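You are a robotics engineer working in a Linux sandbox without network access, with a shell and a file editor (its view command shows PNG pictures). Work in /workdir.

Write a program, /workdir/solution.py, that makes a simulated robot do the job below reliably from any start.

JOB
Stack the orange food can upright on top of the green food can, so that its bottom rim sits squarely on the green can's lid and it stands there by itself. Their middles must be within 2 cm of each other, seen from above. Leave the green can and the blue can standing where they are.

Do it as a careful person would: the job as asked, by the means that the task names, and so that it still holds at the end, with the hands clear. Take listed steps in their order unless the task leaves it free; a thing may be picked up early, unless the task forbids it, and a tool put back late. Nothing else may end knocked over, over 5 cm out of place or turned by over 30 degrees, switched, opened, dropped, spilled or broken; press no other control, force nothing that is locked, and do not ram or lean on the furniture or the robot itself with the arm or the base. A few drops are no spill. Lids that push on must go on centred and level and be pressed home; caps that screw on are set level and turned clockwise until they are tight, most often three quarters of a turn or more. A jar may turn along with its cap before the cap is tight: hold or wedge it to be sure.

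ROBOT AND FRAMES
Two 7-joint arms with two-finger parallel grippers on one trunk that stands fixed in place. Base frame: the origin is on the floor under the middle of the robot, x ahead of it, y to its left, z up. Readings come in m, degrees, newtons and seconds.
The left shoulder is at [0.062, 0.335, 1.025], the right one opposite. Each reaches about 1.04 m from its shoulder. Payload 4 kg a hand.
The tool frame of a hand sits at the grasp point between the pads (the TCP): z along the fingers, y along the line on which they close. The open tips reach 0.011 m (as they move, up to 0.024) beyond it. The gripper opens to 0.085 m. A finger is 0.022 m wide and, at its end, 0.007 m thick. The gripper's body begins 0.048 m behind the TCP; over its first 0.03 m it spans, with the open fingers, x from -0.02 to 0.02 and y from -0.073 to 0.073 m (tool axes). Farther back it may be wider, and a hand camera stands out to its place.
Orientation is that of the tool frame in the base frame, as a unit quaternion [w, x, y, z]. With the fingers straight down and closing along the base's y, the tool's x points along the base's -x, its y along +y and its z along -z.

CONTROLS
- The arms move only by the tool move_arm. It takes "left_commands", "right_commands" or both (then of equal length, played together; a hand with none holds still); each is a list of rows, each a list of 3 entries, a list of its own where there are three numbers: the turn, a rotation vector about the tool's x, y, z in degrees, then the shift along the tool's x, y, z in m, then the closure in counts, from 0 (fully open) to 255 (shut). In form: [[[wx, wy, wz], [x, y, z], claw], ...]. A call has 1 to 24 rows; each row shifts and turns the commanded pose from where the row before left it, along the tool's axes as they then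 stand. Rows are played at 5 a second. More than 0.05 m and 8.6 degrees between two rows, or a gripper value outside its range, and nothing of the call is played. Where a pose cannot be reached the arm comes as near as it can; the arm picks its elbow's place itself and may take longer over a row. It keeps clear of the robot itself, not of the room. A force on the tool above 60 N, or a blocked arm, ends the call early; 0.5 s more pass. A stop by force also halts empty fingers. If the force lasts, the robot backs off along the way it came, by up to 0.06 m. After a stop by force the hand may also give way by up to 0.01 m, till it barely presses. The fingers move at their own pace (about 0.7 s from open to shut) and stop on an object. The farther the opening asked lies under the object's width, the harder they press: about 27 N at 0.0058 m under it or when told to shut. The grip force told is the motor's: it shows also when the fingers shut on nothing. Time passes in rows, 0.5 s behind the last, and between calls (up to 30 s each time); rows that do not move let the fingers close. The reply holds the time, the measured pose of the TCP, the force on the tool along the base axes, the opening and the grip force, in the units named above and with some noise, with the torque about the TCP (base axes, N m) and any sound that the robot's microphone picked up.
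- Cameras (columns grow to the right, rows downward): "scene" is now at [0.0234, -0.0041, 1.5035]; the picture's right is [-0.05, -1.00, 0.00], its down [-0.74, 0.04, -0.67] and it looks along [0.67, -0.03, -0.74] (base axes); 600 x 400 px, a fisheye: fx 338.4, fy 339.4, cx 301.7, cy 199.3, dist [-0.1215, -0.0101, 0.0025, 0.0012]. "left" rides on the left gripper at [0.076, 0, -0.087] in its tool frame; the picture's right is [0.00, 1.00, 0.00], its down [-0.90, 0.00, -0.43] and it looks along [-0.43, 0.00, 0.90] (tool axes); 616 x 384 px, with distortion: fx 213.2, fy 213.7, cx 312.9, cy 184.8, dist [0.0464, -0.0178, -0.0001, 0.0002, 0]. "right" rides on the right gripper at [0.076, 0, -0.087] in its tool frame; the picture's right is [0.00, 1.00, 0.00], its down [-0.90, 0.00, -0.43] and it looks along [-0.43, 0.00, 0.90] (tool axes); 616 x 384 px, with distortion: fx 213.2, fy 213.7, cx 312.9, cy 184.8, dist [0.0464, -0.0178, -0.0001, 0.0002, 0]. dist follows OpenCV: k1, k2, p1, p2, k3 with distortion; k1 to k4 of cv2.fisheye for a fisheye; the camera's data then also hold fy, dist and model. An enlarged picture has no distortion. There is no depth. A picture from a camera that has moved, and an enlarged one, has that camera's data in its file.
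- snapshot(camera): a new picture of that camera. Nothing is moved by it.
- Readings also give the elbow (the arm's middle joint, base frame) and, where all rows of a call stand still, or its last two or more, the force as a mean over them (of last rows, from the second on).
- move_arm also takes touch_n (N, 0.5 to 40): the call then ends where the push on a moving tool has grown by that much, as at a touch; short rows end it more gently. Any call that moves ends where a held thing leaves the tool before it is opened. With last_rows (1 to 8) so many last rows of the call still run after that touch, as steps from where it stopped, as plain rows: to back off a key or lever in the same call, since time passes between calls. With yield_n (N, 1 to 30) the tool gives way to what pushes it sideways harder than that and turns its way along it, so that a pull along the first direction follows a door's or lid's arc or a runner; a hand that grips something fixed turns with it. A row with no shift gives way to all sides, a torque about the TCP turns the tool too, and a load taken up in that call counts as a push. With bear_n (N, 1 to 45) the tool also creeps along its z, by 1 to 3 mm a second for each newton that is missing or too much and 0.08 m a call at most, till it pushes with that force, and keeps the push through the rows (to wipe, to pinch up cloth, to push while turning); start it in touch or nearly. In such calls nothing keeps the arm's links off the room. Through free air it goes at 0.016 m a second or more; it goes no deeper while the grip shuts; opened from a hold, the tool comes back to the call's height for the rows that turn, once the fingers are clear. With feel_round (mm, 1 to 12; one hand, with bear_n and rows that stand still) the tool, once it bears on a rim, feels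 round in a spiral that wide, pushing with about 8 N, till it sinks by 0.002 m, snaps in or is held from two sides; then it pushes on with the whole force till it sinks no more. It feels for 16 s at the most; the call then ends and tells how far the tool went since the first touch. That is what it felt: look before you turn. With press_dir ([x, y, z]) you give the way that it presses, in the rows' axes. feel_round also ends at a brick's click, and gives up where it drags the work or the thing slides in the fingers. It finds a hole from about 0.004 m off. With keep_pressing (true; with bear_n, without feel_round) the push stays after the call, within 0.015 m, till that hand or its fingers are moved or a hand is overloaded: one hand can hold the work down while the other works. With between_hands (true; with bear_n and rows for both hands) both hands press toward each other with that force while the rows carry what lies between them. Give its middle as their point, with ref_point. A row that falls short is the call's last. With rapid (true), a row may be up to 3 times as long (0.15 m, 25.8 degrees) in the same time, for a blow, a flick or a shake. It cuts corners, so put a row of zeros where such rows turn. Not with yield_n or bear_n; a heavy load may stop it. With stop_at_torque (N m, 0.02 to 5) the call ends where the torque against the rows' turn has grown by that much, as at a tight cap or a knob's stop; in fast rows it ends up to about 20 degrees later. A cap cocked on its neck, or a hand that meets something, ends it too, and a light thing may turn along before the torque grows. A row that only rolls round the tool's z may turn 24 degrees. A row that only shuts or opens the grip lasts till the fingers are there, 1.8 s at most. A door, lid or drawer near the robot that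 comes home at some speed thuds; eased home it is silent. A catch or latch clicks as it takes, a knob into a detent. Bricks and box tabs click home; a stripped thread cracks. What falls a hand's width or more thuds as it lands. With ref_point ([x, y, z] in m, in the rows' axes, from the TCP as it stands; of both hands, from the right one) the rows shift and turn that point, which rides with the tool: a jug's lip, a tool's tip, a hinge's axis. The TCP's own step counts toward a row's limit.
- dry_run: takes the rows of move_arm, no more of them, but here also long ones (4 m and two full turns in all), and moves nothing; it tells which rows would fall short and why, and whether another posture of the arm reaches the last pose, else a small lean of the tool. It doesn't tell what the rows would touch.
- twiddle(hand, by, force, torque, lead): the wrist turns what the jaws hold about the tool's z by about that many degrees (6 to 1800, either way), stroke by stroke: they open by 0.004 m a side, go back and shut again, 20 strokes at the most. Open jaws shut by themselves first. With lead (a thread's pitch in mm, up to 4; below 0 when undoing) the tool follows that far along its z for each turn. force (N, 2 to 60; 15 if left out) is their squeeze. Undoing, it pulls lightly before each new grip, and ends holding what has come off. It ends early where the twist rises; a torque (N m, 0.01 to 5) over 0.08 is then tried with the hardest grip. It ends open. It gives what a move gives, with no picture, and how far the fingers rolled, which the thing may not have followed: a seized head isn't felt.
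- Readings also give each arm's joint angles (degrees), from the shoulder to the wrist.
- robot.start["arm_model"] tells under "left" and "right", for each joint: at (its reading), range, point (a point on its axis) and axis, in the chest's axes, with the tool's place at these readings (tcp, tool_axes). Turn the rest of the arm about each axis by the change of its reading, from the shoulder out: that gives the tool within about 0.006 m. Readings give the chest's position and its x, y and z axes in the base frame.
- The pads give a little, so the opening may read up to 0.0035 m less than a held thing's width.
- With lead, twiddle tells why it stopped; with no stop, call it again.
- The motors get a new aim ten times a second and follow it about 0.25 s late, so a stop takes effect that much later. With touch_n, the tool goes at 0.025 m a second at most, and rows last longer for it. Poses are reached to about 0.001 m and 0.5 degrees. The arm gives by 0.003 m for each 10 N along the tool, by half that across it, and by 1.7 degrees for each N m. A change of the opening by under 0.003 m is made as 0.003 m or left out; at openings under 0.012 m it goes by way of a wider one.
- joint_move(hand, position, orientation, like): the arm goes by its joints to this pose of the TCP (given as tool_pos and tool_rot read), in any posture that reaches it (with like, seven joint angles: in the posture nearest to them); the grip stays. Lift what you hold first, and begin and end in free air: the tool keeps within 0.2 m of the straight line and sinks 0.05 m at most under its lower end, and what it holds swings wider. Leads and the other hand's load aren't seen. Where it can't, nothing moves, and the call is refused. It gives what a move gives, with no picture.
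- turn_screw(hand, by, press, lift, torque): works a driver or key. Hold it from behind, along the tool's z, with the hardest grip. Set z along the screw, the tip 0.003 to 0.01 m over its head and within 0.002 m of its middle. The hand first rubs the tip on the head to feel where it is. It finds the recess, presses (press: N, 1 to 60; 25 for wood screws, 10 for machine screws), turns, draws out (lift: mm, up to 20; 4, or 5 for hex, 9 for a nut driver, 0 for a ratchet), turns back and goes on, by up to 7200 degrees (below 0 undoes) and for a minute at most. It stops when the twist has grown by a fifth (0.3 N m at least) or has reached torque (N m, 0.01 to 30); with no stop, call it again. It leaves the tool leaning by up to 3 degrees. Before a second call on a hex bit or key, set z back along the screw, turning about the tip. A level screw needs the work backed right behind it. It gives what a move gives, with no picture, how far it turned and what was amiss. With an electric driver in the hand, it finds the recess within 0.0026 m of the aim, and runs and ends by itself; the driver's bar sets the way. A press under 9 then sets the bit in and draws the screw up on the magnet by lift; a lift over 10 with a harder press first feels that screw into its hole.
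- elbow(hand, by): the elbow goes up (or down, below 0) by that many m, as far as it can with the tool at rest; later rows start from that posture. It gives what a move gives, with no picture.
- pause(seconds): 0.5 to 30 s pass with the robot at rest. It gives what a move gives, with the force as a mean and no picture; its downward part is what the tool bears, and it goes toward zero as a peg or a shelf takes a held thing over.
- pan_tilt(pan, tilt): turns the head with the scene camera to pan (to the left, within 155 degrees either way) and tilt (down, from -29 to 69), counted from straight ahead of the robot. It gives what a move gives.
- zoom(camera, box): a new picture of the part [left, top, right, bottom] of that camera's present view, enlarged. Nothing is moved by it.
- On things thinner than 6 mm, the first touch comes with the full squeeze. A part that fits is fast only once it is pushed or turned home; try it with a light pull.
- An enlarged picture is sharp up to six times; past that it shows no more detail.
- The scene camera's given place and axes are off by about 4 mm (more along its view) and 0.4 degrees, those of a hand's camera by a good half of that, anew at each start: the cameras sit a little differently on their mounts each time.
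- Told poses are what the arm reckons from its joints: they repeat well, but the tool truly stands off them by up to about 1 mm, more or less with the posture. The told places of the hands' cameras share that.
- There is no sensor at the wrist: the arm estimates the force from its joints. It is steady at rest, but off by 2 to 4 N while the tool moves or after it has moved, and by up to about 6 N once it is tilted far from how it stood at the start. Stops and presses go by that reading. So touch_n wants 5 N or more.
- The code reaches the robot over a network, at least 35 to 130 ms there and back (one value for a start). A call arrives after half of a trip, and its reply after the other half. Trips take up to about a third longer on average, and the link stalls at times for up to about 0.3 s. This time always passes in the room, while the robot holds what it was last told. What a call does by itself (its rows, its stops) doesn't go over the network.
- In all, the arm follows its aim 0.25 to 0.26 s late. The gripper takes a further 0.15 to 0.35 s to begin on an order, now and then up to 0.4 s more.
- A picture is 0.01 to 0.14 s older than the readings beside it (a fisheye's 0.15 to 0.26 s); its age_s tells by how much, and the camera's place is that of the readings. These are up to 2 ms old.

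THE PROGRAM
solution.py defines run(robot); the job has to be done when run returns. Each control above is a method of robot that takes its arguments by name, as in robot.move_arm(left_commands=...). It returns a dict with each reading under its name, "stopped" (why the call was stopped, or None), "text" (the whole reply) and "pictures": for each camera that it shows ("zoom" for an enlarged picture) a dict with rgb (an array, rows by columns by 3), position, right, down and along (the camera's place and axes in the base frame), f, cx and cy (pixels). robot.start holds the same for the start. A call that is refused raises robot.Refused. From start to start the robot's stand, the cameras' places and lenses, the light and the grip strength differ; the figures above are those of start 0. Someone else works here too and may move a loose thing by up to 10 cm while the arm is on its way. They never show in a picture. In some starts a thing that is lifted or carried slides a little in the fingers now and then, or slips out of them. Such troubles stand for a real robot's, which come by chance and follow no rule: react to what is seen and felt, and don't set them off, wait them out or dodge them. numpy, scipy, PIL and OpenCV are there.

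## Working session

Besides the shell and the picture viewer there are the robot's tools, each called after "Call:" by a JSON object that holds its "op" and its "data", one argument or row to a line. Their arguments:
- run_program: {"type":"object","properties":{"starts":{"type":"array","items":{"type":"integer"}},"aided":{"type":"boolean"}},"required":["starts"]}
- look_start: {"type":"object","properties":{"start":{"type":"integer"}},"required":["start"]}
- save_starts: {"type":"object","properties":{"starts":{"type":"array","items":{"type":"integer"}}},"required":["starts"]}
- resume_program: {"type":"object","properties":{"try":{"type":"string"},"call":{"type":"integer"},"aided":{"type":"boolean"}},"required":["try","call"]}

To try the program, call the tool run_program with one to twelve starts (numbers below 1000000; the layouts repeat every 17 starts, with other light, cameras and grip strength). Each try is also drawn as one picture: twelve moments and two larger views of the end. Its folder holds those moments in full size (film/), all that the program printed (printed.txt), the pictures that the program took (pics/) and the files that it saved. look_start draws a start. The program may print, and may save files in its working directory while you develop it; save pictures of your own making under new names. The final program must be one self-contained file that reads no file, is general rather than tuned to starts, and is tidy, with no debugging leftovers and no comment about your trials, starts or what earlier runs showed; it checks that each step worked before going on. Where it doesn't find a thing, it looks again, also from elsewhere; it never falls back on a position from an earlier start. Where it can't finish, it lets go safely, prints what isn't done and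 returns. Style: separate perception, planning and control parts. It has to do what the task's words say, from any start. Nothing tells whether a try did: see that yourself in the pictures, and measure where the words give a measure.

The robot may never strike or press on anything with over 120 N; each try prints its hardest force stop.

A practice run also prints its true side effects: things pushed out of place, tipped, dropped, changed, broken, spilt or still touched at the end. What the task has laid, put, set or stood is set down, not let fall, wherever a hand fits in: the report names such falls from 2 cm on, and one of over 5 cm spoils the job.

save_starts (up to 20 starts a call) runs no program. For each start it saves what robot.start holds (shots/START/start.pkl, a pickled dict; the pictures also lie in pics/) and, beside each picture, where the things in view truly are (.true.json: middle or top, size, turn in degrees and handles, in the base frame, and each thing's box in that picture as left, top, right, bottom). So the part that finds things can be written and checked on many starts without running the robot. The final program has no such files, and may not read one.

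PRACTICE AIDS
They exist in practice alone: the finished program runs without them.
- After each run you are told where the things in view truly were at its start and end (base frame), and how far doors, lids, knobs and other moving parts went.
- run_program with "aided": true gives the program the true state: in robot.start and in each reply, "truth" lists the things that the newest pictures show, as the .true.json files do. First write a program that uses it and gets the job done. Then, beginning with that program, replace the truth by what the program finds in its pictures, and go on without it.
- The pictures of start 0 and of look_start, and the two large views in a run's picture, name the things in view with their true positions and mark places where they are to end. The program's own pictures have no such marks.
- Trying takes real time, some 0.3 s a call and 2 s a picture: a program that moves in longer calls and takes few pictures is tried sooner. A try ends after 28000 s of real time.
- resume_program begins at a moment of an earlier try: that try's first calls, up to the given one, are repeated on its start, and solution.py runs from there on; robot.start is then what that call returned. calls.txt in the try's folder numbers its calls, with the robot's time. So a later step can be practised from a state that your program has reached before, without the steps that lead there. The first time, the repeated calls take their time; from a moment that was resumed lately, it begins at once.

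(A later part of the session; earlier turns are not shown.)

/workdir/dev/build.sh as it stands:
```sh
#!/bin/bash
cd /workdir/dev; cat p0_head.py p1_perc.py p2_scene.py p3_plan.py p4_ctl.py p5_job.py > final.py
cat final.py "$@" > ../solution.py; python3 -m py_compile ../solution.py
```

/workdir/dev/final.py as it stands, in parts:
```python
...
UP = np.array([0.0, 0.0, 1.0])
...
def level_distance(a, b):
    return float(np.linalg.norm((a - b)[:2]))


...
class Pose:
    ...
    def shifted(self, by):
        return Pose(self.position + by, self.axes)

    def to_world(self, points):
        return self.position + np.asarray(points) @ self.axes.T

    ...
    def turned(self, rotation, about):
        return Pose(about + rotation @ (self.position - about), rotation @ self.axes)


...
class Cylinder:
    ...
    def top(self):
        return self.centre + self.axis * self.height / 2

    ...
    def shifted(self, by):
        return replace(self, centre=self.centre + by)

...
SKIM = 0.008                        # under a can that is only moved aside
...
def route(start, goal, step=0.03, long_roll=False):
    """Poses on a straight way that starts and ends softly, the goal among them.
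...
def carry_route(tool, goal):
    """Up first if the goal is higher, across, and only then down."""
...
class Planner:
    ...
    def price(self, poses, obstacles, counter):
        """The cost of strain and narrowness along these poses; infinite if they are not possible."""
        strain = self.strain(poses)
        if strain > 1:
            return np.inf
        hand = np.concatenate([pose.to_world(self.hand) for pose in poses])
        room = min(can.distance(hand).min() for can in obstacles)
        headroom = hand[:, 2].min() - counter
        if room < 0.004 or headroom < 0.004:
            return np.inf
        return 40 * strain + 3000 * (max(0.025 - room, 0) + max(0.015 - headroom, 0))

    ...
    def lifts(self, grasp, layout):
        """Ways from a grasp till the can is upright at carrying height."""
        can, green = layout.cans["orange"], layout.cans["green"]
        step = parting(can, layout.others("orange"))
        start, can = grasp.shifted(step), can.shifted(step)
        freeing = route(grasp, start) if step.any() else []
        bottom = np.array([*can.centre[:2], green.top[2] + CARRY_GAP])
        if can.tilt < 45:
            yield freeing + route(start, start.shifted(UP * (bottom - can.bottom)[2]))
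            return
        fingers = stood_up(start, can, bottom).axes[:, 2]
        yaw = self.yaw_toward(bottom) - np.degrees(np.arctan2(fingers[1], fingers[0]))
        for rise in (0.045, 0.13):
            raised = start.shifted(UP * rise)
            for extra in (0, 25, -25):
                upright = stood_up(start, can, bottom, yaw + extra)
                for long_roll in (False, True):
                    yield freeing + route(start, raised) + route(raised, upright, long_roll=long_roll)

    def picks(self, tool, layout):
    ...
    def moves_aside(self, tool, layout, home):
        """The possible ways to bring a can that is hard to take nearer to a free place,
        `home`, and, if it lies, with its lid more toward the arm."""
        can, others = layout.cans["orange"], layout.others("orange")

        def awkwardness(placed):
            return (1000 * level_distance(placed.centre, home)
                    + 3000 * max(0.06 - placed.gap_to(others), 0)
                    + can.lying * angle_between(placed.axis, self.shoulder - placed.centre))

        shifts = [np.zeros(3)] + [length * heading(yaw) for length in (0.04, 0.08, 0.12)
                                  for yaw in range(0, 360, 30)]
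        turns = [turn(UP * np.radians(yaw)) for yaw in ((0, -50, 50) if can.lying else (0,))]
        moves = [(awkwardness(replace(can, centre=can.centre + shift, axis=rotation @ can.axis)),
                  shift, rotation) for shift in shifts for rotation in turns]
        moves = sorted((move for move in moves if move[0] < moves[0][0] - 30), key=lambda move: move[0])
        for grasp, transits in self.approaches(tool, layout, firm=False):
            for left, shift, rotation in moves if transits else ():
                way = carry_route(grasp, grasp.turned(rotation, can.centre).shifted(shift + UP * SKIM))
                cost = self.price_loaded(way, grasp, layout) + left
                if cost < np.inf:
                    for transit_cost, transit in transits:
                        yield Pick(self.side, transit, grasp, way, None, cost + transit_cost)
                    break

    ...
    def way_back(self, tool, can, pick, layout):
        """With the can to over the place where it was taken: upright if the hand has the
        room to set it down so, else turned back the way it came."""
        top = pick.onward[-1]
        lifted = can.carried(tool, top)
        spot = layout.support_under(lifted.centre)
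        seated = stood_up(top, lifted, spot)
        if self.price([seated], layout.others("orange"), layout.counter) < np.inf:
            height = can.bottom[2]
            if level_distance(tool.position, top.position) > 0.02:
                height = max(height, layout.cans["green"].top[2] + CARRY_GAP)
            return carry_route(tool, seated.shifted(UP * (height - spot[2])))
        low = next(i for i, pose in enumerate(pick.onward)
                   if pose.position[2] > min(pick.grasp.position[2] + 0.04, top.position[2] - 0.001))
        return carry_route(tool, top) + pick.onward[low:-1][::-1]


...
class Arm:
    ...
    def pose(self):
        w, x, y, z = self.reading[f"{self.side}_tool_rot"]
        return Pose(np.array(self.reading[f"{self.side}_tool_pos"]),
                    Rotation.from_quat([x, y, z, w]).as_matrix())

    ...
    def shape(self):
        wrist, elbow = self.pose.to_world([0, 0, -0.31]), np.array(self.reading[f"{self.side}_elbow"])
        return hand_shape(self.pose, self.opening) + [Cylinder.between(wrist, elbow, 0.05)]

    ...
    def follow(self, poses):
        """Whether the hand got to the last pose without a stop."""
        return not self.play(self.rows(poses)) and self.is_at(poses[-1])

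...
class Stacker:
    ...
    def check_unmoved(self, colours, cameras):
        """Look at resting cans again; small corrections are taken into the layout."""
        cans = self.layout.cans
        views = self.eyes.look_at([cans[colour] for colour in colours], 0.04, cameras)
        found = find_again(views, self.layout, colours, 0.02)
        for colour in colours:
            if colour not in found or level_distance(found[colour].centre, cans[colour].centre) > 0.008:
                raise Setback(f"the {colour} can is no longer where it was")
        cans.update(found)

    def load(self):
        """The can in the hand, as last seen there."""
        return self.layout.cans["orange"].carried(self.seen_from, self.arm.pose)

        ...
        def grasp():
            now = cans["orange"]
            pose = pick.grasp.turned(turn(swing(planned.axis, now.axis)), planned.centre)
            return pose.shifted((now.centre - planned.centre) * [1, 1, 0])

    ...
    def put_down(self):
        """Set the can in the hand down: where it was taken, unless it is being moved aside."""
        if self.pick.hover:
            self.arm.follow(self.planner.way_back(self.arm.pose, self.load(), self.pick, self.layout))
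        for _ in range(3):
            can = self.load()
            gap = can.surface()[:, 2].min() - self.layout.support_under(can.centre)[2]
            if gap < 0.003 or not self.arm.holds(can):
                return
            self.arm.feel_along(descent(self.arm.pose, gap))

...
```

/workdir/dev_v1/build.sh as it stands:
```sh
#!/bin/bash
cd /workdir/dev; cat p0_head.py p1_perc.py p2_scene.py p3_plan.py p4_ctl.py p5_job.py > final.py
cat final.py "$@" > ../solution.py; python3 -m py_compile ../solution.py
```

```bash
cd /workdir/runs/019_start5001; cut -c1-230 log.txt | tail -n +2; cat printed.txt
```

```text
survey_from 1 [('b', 0.41), ('o', 0.05), ('o', 0.44), ('g', 0.66), ('b', 0.64), ('o', 0.54)] g:[-0.8  1.8 -0.4] t0 b:[944.8 -67.8 983.7] t0 o:[-1.6  3.2 -2. ] t90
PICK right aside 571 yaw -20 pitch 21 local [13.7  0.  53. ] axis [ 8.4 -5.4  0. ]
  move_armR 479.9  [0.7693, -0.0742, 1.0107] [-0.7, 0.5, -2.3] 0.0851 0.0 [  51.   48.   23.   80. -103.  -40.   30.] [0.907, -0.135, 0.967] 90
check_unmoved 2 [('g', 0.5), ('o', 0.57)] g:[-0.6  3.3  0.4] t0 b:[-2.2  3.2 -0.3] t0 o:[-6.5  8.2 -1.1] t90
  move_armR 482.1  [0.7994, -0.0842, 0.9953] [-0.7, 1.9, -1.9] 0.0851 0.0 [  48.   51.   22.   76. -103.  -38.   30.] [0.907, -0.135, 0.967] 90
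check_unmoved 3 [('o', 0.58)] g:[-0.6  3.3  0.4] t0 b:[-2.2  3.2 -0.3] t0 o:[-0.6  4.  -2.3] t90
  move_armR 484.5  [0.8577, -0.1067, 0.9742] [-0.6, 1.1, -2.1] 0.0851 0.1 [  41.   57.   21.   68. -103.  -34.   32.] [0.907, -0.135, 0.967] 90
  move_armR 486.4  [0.8576, -0.107, 0.9745] [-0.8, 1.2, -1.8] 0.0739 27.6 [  41.   57.   21.   68. -103.  -34.   32.] [0.908, -0.135, 0.967] 90
  move_armR 489.6 row 11 (right hand): the held thing left the tool;  [0.738, -0.1062, 0.9824] [-1.4, 0.6, -2.0] 0.0238 0.1 [ 55.  47.  28.  92. -94. -36.  14.] [0.817, -0.133, 0.967] 90
  move_armR 491.6  [0.7379, -0.1064, 0.9821] [-1.1, 0.3, -1.8] 0.0851 0.1 [ 55.  47.  28.  92. -93. -36.  14.] [0.817, -0.133, 0.967] 90
  move_armR 495.2  [0.6505, -0.075, 1.0989] [-0.8, 0.5, -1.9] 0.0851 0.0 [  63.   31.   23.   94. -105.  -50.   32.] [0.817, -0.133, 0.967] 90
  move_armR 498.4  [0.5596, -0.2702, 1.1501] [-0.9, 1.4, -1.2] 0.0851 0.2 [ 61.   2.  28. 124. -88. -47.  28.] [0.817, -0.133, 0.967] 90
  joint_moveR 506.8  [0.56, -0.2691, 1.1506] [-0.8, 2.0, -2.3] 0.0851 0.0 [ 17.  -4.  26. 130.  64. -29. -49.] [0.817, -0.133, 0.967] 90
survey_from 5 [('b', 0.48), ('o', 0.06), ('o', 0.47), ('g', 0.64), ('b', 0.64), ('o', 0.54)] g:[-1.   1.6 -0.6] t0 b:[-2.6  3.  -0.4] t0 o:[-0.9  2.9 -2. ] t90
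  dry right hand would fall short: row 12, 19, 20, 21, 22, 23, 24 (row 12: joint 1 at its end (1 is at the shoulder); short by 0.022 m and 1.0 degrees; another posture of the arm reaches the last pose)
  dry right hand would fall short: row 12, 21, 22, 23, 24 (row 12: joint 1 at its end (1 is at the shoulder); short by 0.023 m and 1.0 degrees; another posture of the arm reaches the last pose)
  dry right hand would fall short: row 11 (row 11: joint 1 at its end (1 is at the shoulder); short by 0.016 m and 0.0 degrees; another posture of the arm reaches the last pose)
  dry right hand would fall short: row 20, 21, 22 (row 20: joint 5, 7 at its end (1 is at the shoulder); short by 0.003 m and 3.0 degrees; another posture of the arm reaches the last pose)
PICK right pick 294 yaw 26 pitch 67 local [ 4.3 -0.   5.5] axis [ 8.5 -5.3  0. ]
  move_armR 531.3  [0.6386, -0.2256, 1.1178] [-0.4, 1.7, -1.9] 0.0851 0.1 [ 20.   9.  21. 107. 122. -23.  -3.] [0.817, -0.133, 0.967] 90
  move_armR 536.8  [0.7556, -0.1578, 1.0686] [-0.2, 2.7, -1.0] 0.0851 0.0 [ 19.  39.  19.  54. 157. -63. 117.] [0.817, -0.133, 0.967] 90
  move_armR 539.8  [0.7761, -0.1463, 1.0605] [1.2, 0.5, -0.3] 0.0851 0.1 [ 19.  48.  23.  37. 154. -76. 142.] [0.817, -0.133, 0.967] 90
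check_unmoved 6 [('g', 0.58), ('o', 0.55)] g:[0.2 2.3 0.9] t0 b:[-2.6  3.  -0.4] t0 o:[ 1.8  3.1 -1.1] t90
  move_armR 542.1  [0.7927, -0.1398, 1.0239] [0.6, 1.0, -1.1] 0.0851 0.1 [ 19.  50.  23.  38. 154. -72. 142.] [0.817, -0.133, 0.967] 90
check_unmoved 7 [('o', 0.54)] g:[0.2 2.3 0.9] t0 b:[-2.6  3.  -0.4] t0 o:[-0.2  3.8 -0.3] t90
  move_armR 544.3  [0.8106, -0.1272, 0.9689] [-2.4, 0.3, 0.1] 0.0851 0.1 [ 20.  55.  23.  38. 153. -67. 142.] [0.817, -0.133, 0.967] 90
  move_armR 546.2  [0.8106, -0.1277, 0.9693] [-3.0, 0.4, 0.2] 0.0733 28.0 [ 20.  55.  23.  38. 153. -67. 142.] [0.818, -0.132, 0.967] 90
  move_armR 551.8  [0.8126, -0.1283, 1.1129] [-1.8, 2.3, -6.5] 0.0729 27.2 [ 66.  75.  77.  93. 132.  28. 152.] [0.817, -0.13, 1.118] 1
look_at_load 8 [('o', 0.56), ('g', 0.61)] g:[ 1.8  2.3 -1.5] t0 b:[-2.6  3.  -0.4] t0 o:[1.2 2.1 0.9] t2
  move_armR 556.0  [0.7751, 0.0423, 1.1141] [-1.8, 1.6, -8.0] 0.0729 27.5 [ 73. 104. 122.  74. 120. -22. 132.] [0.78, 0.04, 1.116] 2
look_at_load 9 [('o', 0.59), ('g', 0.51)] g:[ 1.1  2.7 -0.5] t0 b:[-2.6  3.  -0.4] t0 o:[ 1.   2.4 -1.2] t2
  move_armR 558.3  [0.7743, 0.0443, 1.1187] [-0.9, 1.6, -8.1] 0.0729 27.3 [ 73. 103. 122.  74. 120. -22. 132.] [0.779, 0.042, 1.12] 2
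look_at_load 10 [('o', 0.57), ('g', 0.57)] g:[ 1.   2.9 -0.1] t0 b:[-2.6  3.  -0.4] t0 o:[ 1.3  1.9 -0.3] t2
  move_armR 562.3 row 10 (right hand): the force on the tool changed  [0.7744, 0.0439, 1.092] [-1.0, 0.9, -5.5] 0.0729 26.9 [ 73. 106. 123.  74. 121. -23. 129.] [0.779, 0.042, 1.093] 2
look_at_load 11 [('o', 0.55), ('g', 0.38)] g:[ 0.5  3.1 -0.3] t0 b:[-2.6  3.  -0.4] t0 o:[ 1.3  1.8 -0.5] t2
  move_armR 565.1  [0.7744, 0.0438, 1.0923] [-0.4, 1.1, -3.6] 0.0851 0.0 [ 73. 106. 123.  74. 121. -23. 128.] [0.78, 0.042, 1.092] 0
  move_armR 568.3  [0.6761, 0.0611, 1.1496] [-2.3, 1.5, -4.4] 0.0851 0.1 [ 86. 101. 120.  86. 122. -23. 140.] [0.78, 0.042, 1.092] 0
  move_armR 572.7  [0.565, -0.2551, 1.1495] [-1.4, 1.8, -3.4] 0.0851 0.1 [ 67.  35.  48. 145. 144.  79. 166.] [0.78, 0.042, 1.092] 0
  joint_moveR 584.6  [0.5601, -0.2702, 1.1502] [-1.2, 1.9, -1.9] 0.0851 0.0 [ 21.  -4.  29. 130.  64. -29. -48.] [0.78, 0.042, 1.092] 0
survey_from 13 [('b', 0.44), ('o', 0.54), ('g', 0.63), ('b', 0.59), ('o', 0.55)] g:[-0.5  2.  -0.3] t0 b:[-1.   3.3 -0.7] t0 o:[-0.6  1.4 -0.5] t0
Starting over: the can slipped out of the fingers.
Done: the orange can stands on the green one, 1 mm off its middle.
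```

View /workdir/runs/019_start5001/film.png

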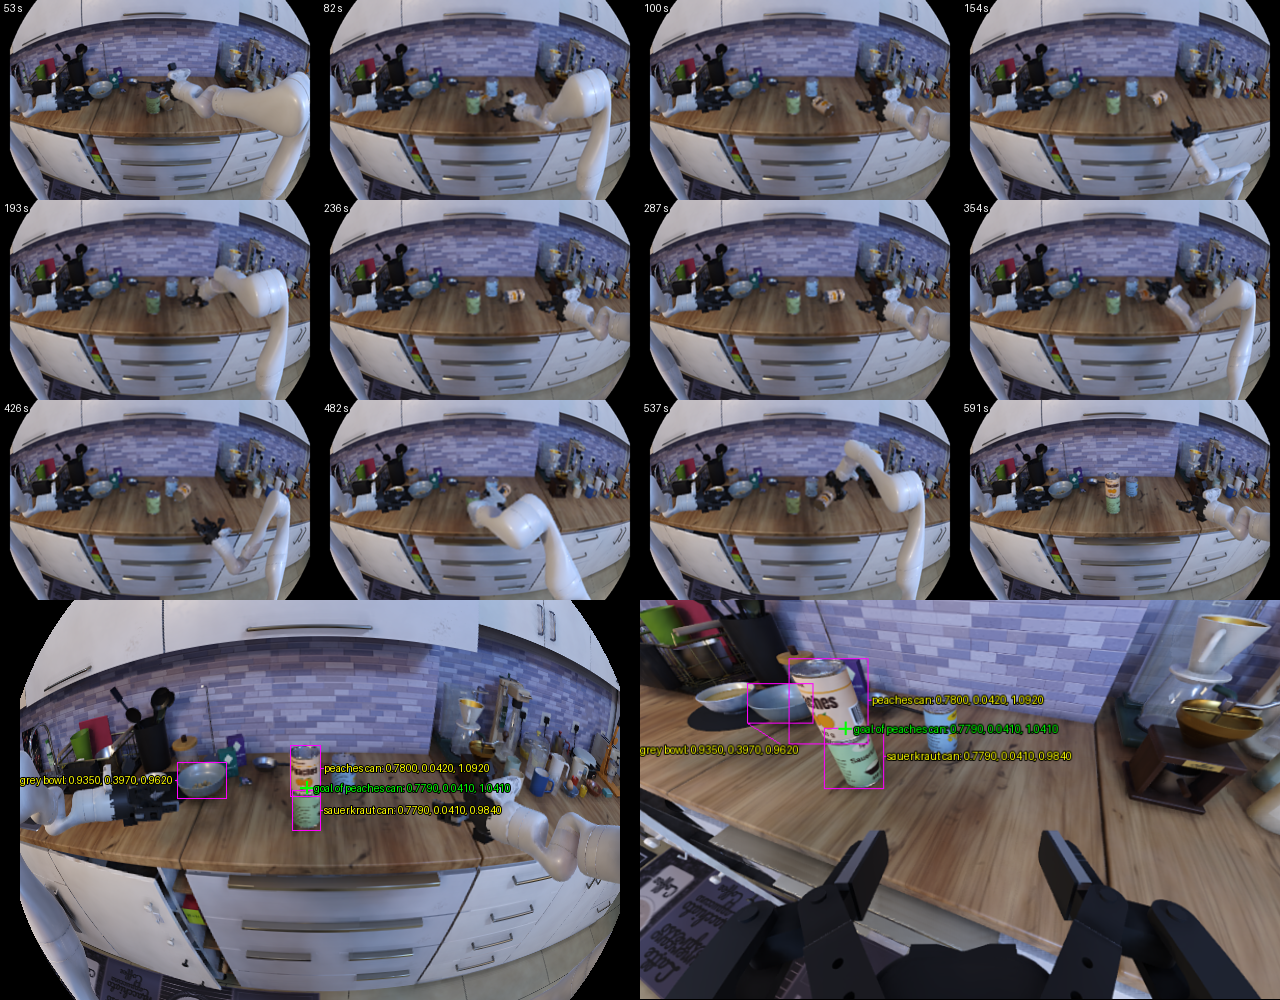

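```bash
cd /workdir/runs; grep -rl "dropped" --include=*.txt --include=*.json . | head; ls | tr '\n' ' '; echo; for d in 014* 015*; do echo "$d: $(cat $d/printed.txt | tr '\n' '|' | cut -c1-250)"; done; ls 019_start5001/film | tr '\n' ' '
```

```text
002_start0 003_start0 004_start0 005_start0 006_start0 006_start1 006_start2 007_start10 007_start11 007_start12 007_start13 007_start15 007_start3 007_start4 007_start5 007_start6 007_start7 007_start8 007_start9 008_start0 008_start1 009_start10 009_start11 009_start14 009_start16 009_start2 009_start3 009_start4 009_start5 009_start6 009_start7 009_start8 009_start9 010_start0 010_start1 010_start2 010_start3 010_start4 010_start5 010_start6 010_start7 011_start10 011_start11 011_start12 011_start13 011_start6 011_start7 011_start8 011_start9 012_start0 012_start1 012_start2 012_start3 012_start4 012_start5 012_start6 012_start7 015_start5000 015_start5001 015_start5003 015_start5005 015_start5006 015_start5009 015_start5012 015_start770022 015_start770025 015_start770030 015_start770033 015_start770037 016_start5001 017_start5001 018_start5001 019_start5001 
014*: 
015_start5000: harness drop 0 11|Starting over: harness drop.|Done: the orange can stands on the green one, 0 mm off its middle.|
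015_start5001: harness drop 2 11|Starting over: harness drop.|Not done: the orange can is not known to stand on the green one; neither hand has a clear way to the orange can.|
015_start5003: harness drop 0 11|Starting over: harness drop.|Done: the orange can stands on the green one, 1 mm off its middle.|
015_start5005: Starting over: the orange can is no longer where it was.|harness drop 1 14|Starting over: harness drop.|Done: the orange can stands on the green one, 1 mm off its middle.|
015_start5006: harness drop 1 11|Starting over: harness drop.|Done: the orange can stands on the green one, 1 mm off its middle.|
015_start5009: Starting over: the orange can is no longer where it was.|harness drop 3 12|Starting over: harness drop.|Done: the orange can stands on the green one, 2 mm off its middle.|
015_start5012: harness drop 2 12|Starting over: harness drop.|Starting over: the can slipped out of the fingers.|Starting over: the orange can is no longer where it was.|Done: the orange can stands on the green one, 1 mm off its middle.|
015_start770022: Starting over: the orange can is no longer where it was.|harness drop 1 7|Starting over: harness drop.|Done: the orange can stands on the green one, 2 mm off its middle.|
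015_start770025: Starting over: the orange can is no longer where it was.|harness drop 3 13|Starting over: harness drop.|Done: the orange can stands on the green one, 1 mm off its middle.|
015_start770030: Starting over: the orange can is no longer where it was.|harness drop 1 11|Starting over: harness drop.|Done: the orange can stands on the green one, 1 mm off its middle.|
015_start770033: harness drop 3 11|Starting over: harness drop.|Starting over: the can has slid too far in the fingers.|Done: the orange can stands on the green one, 1 mm off its middle.|
015_start770037: Starting over: the orange can is no longer where it was.|harness drop 1 9|Starting over: harness drop.|Starting over: the can has slid too far in the fingers.|Done: the orange can stands on the green one, 1 mm off its middle.|
00_53s.png 01_82s.png 02_100s.png 03_154s.png 04_193s.png 05_236s.png 06_287s.png 07_354s.png 08_426s.png 09_482s.png 10_537s.png 11_591s.png cat: '014*/printed.txt': No such file or directory
```

```bash
cd /workdir/dev; ./build.sh; awk 'length>100{print FILENAME": "FNR": "length}' p?_*.py; python3 -m pyflakes ../solution.py 2>&1 | head; python3 - <<'EOF'
import ast,re
src=open('/workdir/solution.py').read(); t=ast.parse(src)
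names=[n.name for n in ast.walk(t) if isinstance(n,(ast.FunctionDef,ast.ClassDef))]
names+=[x.id for n in t.body if isinstance(n,ast.Assign) for tt in n.targets for x in ast.walk(tt) if isinstance(x,ast.Name)]
names+=[a.asname or a.name for n in t.body if isinstance(n,(ast.Import,ast.ImportFrom)) for a in n.names]
print([n for n in set(names) if len(re.findall(r'\b'+n+r'\b',src))<2])
EOF
grep -n "truth\|open(\|pickle" ../solution.py
```

```text
p3_plan.py: 112: 101
p3_plan.py: 183: 102
p3_plan.py: 211: 104
p3_plan.py: 214: 103
p3_plan.py: 250: 101
p4_ctl.py: 35: 102
p5_job.py: 97: 104
p5_job.py: 209: 102
python3.13: No module named pyflakes
['run']
```

```bash
cd /workdir/dev; python3 - <<'EOF'
def rep(p, pairs):
    s=open(p).read()
    for a,b in pairs:
        assert s.count(a)==1,(p,a)
        s=s.replace(a,b)
    open(p,'w').write(s)
rep('p3_plan.py',[
('"""The cost of strain and narrowness along these poses; infinite if they are not possible."""','"""The cost of strain and narrowness along these poses; infinite if they are impossible."""'),
('''                    yield freeing + route(start, raised) + route(raised, upright, long_roll=long_roll)
''','''                    righting = route(raised, upright, long_roll=long_roll)
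                    yield freeing + route(start, raised) + righting
'''),
('''        moves = sorted((move for move in moves if move[0] < moves[0][0] - 30), key=lambda move: move[0])
''','''        moves = [move for move in moves if move[0] < moves[0][0] - 30]      # clear gains only
        moves.sort(key=lambda move: move[0])
'''),
('''                way = carry_route(grasp, grasp.turned(rotation, can.centre).shifted(shift + UP * SKIM))
''','''                goal = grasp.turned(rotation, can.centre).shifted(shift + UP * SKIM)
                way = carry_route(grasp, goal)
'''),
('''        low = next(i for i, pose in enumerate(pick.onward)
                   if pose.position[2] > min(pick.grasp.position[2] + 0.04, top.position[2] - 0.001))
''','''        height = min(pick.grasp.position[2] + 0.04, top.position[2] - 0.001)
        low = next(i for i, pose in enumerate(pick.onward) if pose.position[2] > height)
'''),
])
rep('p4_ctl.py',[
('''        wrist, elbow = self.pose.to_world([0, 0, -0.31]), np.array(self.reading[f"{self.side}_elbow"])
''','''        wrist = self.pose.to_world([0, 0, -0.31])
        elbow = np.array(self.reading[f"{self.side}_elbow"])
'''),
])
rep('p5_job.py',[
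('''            if colour not in found or level_distance(found[colour].centre, cans[colour].centre) > 0.008:
''','''            now = found.get(colour)
            if now is None or level_distance(now.centre, cans[colour].centre) > 0.008:
'''),
('''            self.arm.follow(self.planner.way_back(self.arm.pose, self.load(), self.pick, self.layout))
''','''            way = self.planner.way_back(self.arm.pose, self.load(), self.pick, self.layout)
            self.arm.follow(way)
'''),
])
EOF
./build.sh; awk 'length>100{print FILENAME": "FNR": "length}' p?_*.py; cmp final.py ../solution.py && echo same; wc -l ../solution.py
```

```text
same
1266 ../solution.py
```

Call:
{"op": "run_program", "data": {
  "starts": [101,102,103,104,105,106,107,108,109,110,111,112],
  "aided": false
}}

```text
start 101: the program ran to its end; ended at 120 s after 99 calls; force stops 0; side effects: none; picture: runs/020_start101/film.png
truly, at the start (base frame, m): peaches can middle [0.7, -0.09, 0.984], turned 0.0 degrees; sauerkraut can middle [0.73, 0.09, 0.984], turned 0.0 degrees
truly, at the end (base frame, m): peaches can middle [0.728, 0.092, 1.092], turned 12.0 degrees; sauerkraut can middle [0.73, 0.09, 0.984], turned 0.0 degrees; grey bowl middle [0.885, 0.447, 0.962], turned 0.0 degrees; foil ball middle [0.919, 0.302, 0.941], turned 3.0 degrees; sweetcorn can middle [0.882, -0.02, 0.984], turned 0.0 degrees; vitamin c box middle [0.985, 0.375, 0.98], turned -65.0 degrees
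truly, parts that move: drawer unit top drawer slides from 0 (shut) to 400 (open) mm: 0 at the start, 0 to 0 on the way, 0 at the end; drawer unit third drawer slides from 0 (shut) to 400 (open) mm: 0 at the start, 0 to 0 on the way, 0 at the end
Starting over: the orange can is no longer where it was.
Starting over: the can slipped out of the fingers.
Done: the orange can stands on the green one, 3 mm off its middle.

start 102: the program ran to its end; ended at 70 s after 48 calls; force stops 0; side effects: none; picture: runs/020_start102/film.png
truly, at the start (base frame, m): peaches can middle [0.75, -0.14, 0.984], turned 0.0 degrees; sauerkraut can middle [0.78, 0.04, 0.984], turned 0.0 degrees
truly, at the end (base frame, m): peaches can middle [0.779, 0.039, 1.092], turned -1.0 degrees; sauerkraut can middle [0.78, 0.04, 0.984], turned 0.0 degrees; grey bowl middle [0.935, 0.397, 0.962], turned 0.0 degrees; foil ball middle [0.969, 0.252, 0.941], turned 3.0 degrees
truly, parts that move: drawer unit top drawer slides from 0 (shut) to 400 (open) mm: 0 at the start, 0 to 0 on the way, 0 at the end; drawer unit third drawer slides from 0 (shut) to 400 (open) mm: 0 at the start, 0 to 0 on the way, 0 at the end
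Done: the orange can stands on the green one, 1 mm off its middle.

start 103: the program ran to its end; ended at 168 s after 129 calls; force stops 0; side effects: none; picture: runs/020_start103/film.png
truly, at the start (base frame, m): peaches can middle [0.75, -0.09, 0.984], turned 0.0 degrees; sauerkraut can middle [0.78, 0.09, 0.984], turned 0.0 degrees
truly, at the end (base frame, m): peaches can middle [0.779, 0.091, 1.092], turned 0.0 degrees; sauerkraut can middle [0.78, 0.09, 0.984], turned 0.0 degrees; grey bowl middle [0.935, 0.447, 0.962], turned 0.0 degrees; foil ball middle [0.969, 0.302, 0.941], turned 3.0 degrees
truly, parts that move: drawer unit top drawer slides from 0 (shut) to 400 (open) mm: 0 at the start, 0 to 0 on the way, 0 at the end; drawer unit third drawer slides from 0 (shut) to 400 (open) mm: 0 at the start, 0 to 0 on the way, 0 at the end
Starting over: the can slipped out of the fingers.
Starting over: the can slipped out of the fingers.
Starting over: the can slipped out of the fingers.
Done: the orange can stands on the green one, 1 mm off its middle.

start 104: the program ran to its end; ended at 120 s after 99 calls; force stops 0; side effects: none; picture: runs/020_start104/film.png
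truly, at the start (base frame, m): peaches can middle [0.7, -0.09, 0.984], turned 0.0 degrees; sauerkraut can middle [0.73, 0.09, 0.984], turned 0.0 degrees
truly, at the end (base frame, m): peaches can middle [0.73, 0.092, 1.092], turned -3.0 degrees; sauerkraut can middle [0.73, 0.09, 0.984], turned 0.0 degrees; grey bowl middle [0.885, 0.447, 0.962], turned 0.0 degrees; foil ball middle [0.919, 0.302, 0.941], turned 3.0 degrees; sweetcorn can middle [0.88, -0.02, 0.984], turned 0.0 degrees; vitamin c box middle [0.985, 0.375, 0.98], turned -65.0 degrees
truly, parts that move: drawer unit top drawer slides from 0 (shut) to 400 (open) mm: 0 at the start, 0 to 0 on the way, 0 at the end
Starting over: the orange can is no longer where it was.
Starting over: the can slipped out of the fingers.
Done: the orange can stands on the green one, 2 mm off its middle.

start 105: the program ran to its end; ended at 67 s after 48 calls; force stops 0; side effects: none; picture: runs/020_start105/film.png
truly, at the start (base frame, m): peaches can middle [0.75, -0.14, 0.984], turned 0.0 degrees; sauerkraut can middle [0.78, 0.04, 0.984], turned 0.0 degrees
truly, at the end (base frame, m): peaches can middle [0.78, 0.04, 1.092], turned 1.0 degrees; sauerkraut can middle [0.78, 0.04, 0.984], turned 0.0 degrees; grey bowl middle [0.935, 0.397, 0.962], turned 0.0 degrees; foil ball middle [0.969, 0.252, 0.941], turned 3.0 degrees
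truly, parts that move: drawer unit top drawer slides from 0 (shut) to 400 (open) mm: 0 at the start, 0 to 0 on the way, 0 at the end
Done: the orange can stands on the green one, 1 mm off its middle.

start 106: the program ran to its end; ended at 72 s after 48 calls; force stops 0; side effects: none; picture: runs/020_start106/film.png
truly, at the start (base frame, m): peaches can middle [0.75, -0.09, 0.984], turned 0.0 degrees; sauerkraut can middle [0.78, 0.09, 0.984], turned 0.0 degrees
truly, at the end (base frame, m): peaches can middle [0.781, 0.091, 1.092], turned 0.0 degrees; sauerkraut can middle [0.78, 0.09, 0.984], turned 0.0 degrees; grey bowl middle [0.935, 0.447, 0.962], turned 0.0 degrees; foil ball middle [0.969, 0.302, 0.941], turned 3.0 degrees
truly, parts that move: drawer unit top drawer slides from 0 (shut) to 400 (open) mm: 0 at the start, 0 to 0 on the way, 0 at the end; drawer unit third drawer slides from 0 (shut) to 400 (open) mm: 0 at the start, 0 to 0 on the way, 0 at the end
Done: the orange can stands on the green one, 1 mm off its middle.

start 107: the program ran to its end; ended at 70 s after 48 calls; force stops 0; side effects: none; picture: runs/020_start107/film.png
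truly, at the start (base frame, m): peaches can middle [0.7, -0.09, 0.984], turned 0.0 degrees; sauerkraut can middle [0.73, 0.09, 0.984], turned 0.0 degrees
truly, at the end (base frame, m): peaches can middle [0.73, 0.091, 1.092], turned 1.0 degrees; sauerkraut can middle [0.73, 0.09, 0.984], turned 0.0 degrees; grey bowl middle [0.885, 0.447, 0.962], turned 0.0 degrees; foil ball middle [0.919, 0.302, 0.941], turned 3.0 degrees; sweetcorn can middle [0.88, -0.02, 0.984], turned 0.0 degrees; vitamin c box middle [0.985, 0.375, 0.98], turned -65.0 degrees
truly, parts that move: drawer unit top drawer slides from 0 (shut) to 400 (open) mm: 0 at the start, 0 to 0 on the way, 0 at the end
Done: the orange can stands on the green one, 1 mm off its middle.

start 108: the program ran to its end; ended at 67 s after 48 calls; force stops 0; side effects: none; picture: runs/020_start108/film.png
truly, at the start (base frame, m): peaches can middle [0.75, -0.14, 0.984], turned 0.0 degrees; sauerkraut can middle [0.78, 0.04, 0.984], turned 0.0 degrees
truly, at the end (base frame, m): peaches can middle [0.779, 0.041, 1.092], turned 5.0 degrees; sauerkraut can middle [0.78, 0.04, 0.984], turned 0.0 degrees; grey bowl middle [0.935, 0.397, 0.962], turned 0.0 degrees; foil ball middle [0.969, 0.252, 0.941], turned 3.0 degrees
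truly, parts that move: drawer unit top drawer slides from 0 (shut) to 400 (open) mm: 0 at the start, 0 to 0 on the way, 0 at the end
Done: the orange can stands on the green one, 1 mm off its middle.

start 109: the program ran to its end; ended at 120 s after 99 calls; force stops 0; side effects: none; picture: runs/020_start109/film.png
truly, at the start (base frame, m): peaches can middle [0.75, -0.09, 0.984], turned 0.0 degrees; sauerkraut can middle [0.78, 0.09, 0.984], turned 0.0 degrees
truly, at the end (base frame, m): peaches can middle [0.78, 0.089, 1.092], turned -5.0 degrees; sauerkraut can middle [0.78, 0.09, 0.984], turned 0.0 degrees; grey bowl middle [0.935, 0.447, 0.962], turned 0.0 degrees; foil ball middle [0.969, 0.302, 0.941], turned 3.0 degrees
truly, parts that move: drawer unit top drawer slides from 0 (shut) to 400 (open) mm: 0 at the start, 0 to 0 on the way, 0 at the end; drawer unit third drawer slides from 0 (shut) to 400 (open) mm: 0 at the start, 0 to 0 on the way, 0 at the end
Starting over: the orange can is no longer where it was.
Starting over: the can slipped out of the fingers.
Done: the orange can stands on the green one, 0 mm off its middle.

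start 110: the program ran to its end; ended at 99 s after 75 calls; force stops 0; side effects: none; picture: runs/020_start110/film.png
truly, at the start (base frame, m): peaches can middle [0.7, -0.09, 0.984], turned 0.0 degrees; sauerkraut can middle [0.73, 0.09, 0.984], turned 0.0 degrees
truly, at the end (base frame, m): peaches can middle [0.73, 0.089, 1.092], turned -2.0 degrees; sauerkraut can middle [0.73, 0.09, 0.984], turned 0.0 degrees; grey bowl middle [0.885, 0.447, 0.962], turned 0.0 degrees; foil ball middle [0.919, 0.302, 0.941], turned 3.0 degrees; sweetcorn can middle [0.88, -0.02, 0.984], turned 0.0 degrees; vitamin c box middle [0.985, 0.375, 0.98], turned -65.0 degrees
truly, parts that move: drawer unit top drawer slides from 0 (shut) to 400 (open) mm: 0 at the start, 0 to 0 on the way, 0 at the end
Starting over: the can slipped out of the fingers.
Done: the orange can stands on the green one, 1 mm off its middle.

start 111: the program ran to its end; ended at 109 s after 84 calls; force stops 0; side effects: none; picture: runs/020_start111/film.png
truly, at the start (base frame, m): peaches can middle [0.75, -0.14, 0.984], turned 0.0 degrees; sauerkraut can middle [0.78, 0.04, 0.984], turned 0.0 degrees
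truly, at the end (base frame, m): peaches can middle [0.781, 0.039, 1.092], turned 6.0 degrees; sauerkraut can middle [0.78, 0.04, 0.984], turned 0.0 degrees; grey bowl middle [0.935, 0.397, 0.962], turned 0.0 degrees; foil ball middle [0.969, 0.252, 0.941], turned 3.0 degrees
truly, parts that move: drawer unit top drawer slides from 0 (shut) to 400 (open) mm: 0 at the start, 0 to 0 on the way, 0 at the end; drawer unit third drawer slides from 0 (shut) to 400 (open) mm: 0 at the start, 0 to 0 on the way, 0 at the end
Starting over: the can has slid too far in the fingers.
Done: the orange can stands on the green one, 1 mm off its middle.

start 112: the program ran to its end; ended at 94 s after 68 calls; force stops 0; side effects: none; picture: runs/020_start112/film.png
truly, at the start (base frame, m): peaches can middle [0.75, -0.09, 0.984], turned 0.0 degrees; sauerkraut can middle [0.78, 0.09, 0.984], turned 0.0 degrees
truly, at the end (base frame, m): peaches can middle [0.78, 0.091, 1.092], turned -7.0 degrees; sauerkraut can middle [0.78, 0.09, 0.984], turned 0.0 degrees; grey bowl middle [0.935, 0.447, 0.962], turned 0.0 degrees; foil ball middle [0.969, 0.302, 0.941], turned 3.0 degrees
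truly, parts that move: drawer unit top drawer slides from 0 (shut) to 400 (open) mm: 0 at the start, 0 to 0 on the way, 0 at the end; coffee mill crank turns from 0 (shut) to 360 (open) degrees: -0 at the start, -0 to -0 on the way, -0 at the end
Starting over: the orange can is no longer where it was.
Done: the orange can stands on the green one, 1 mm off its middle.
```

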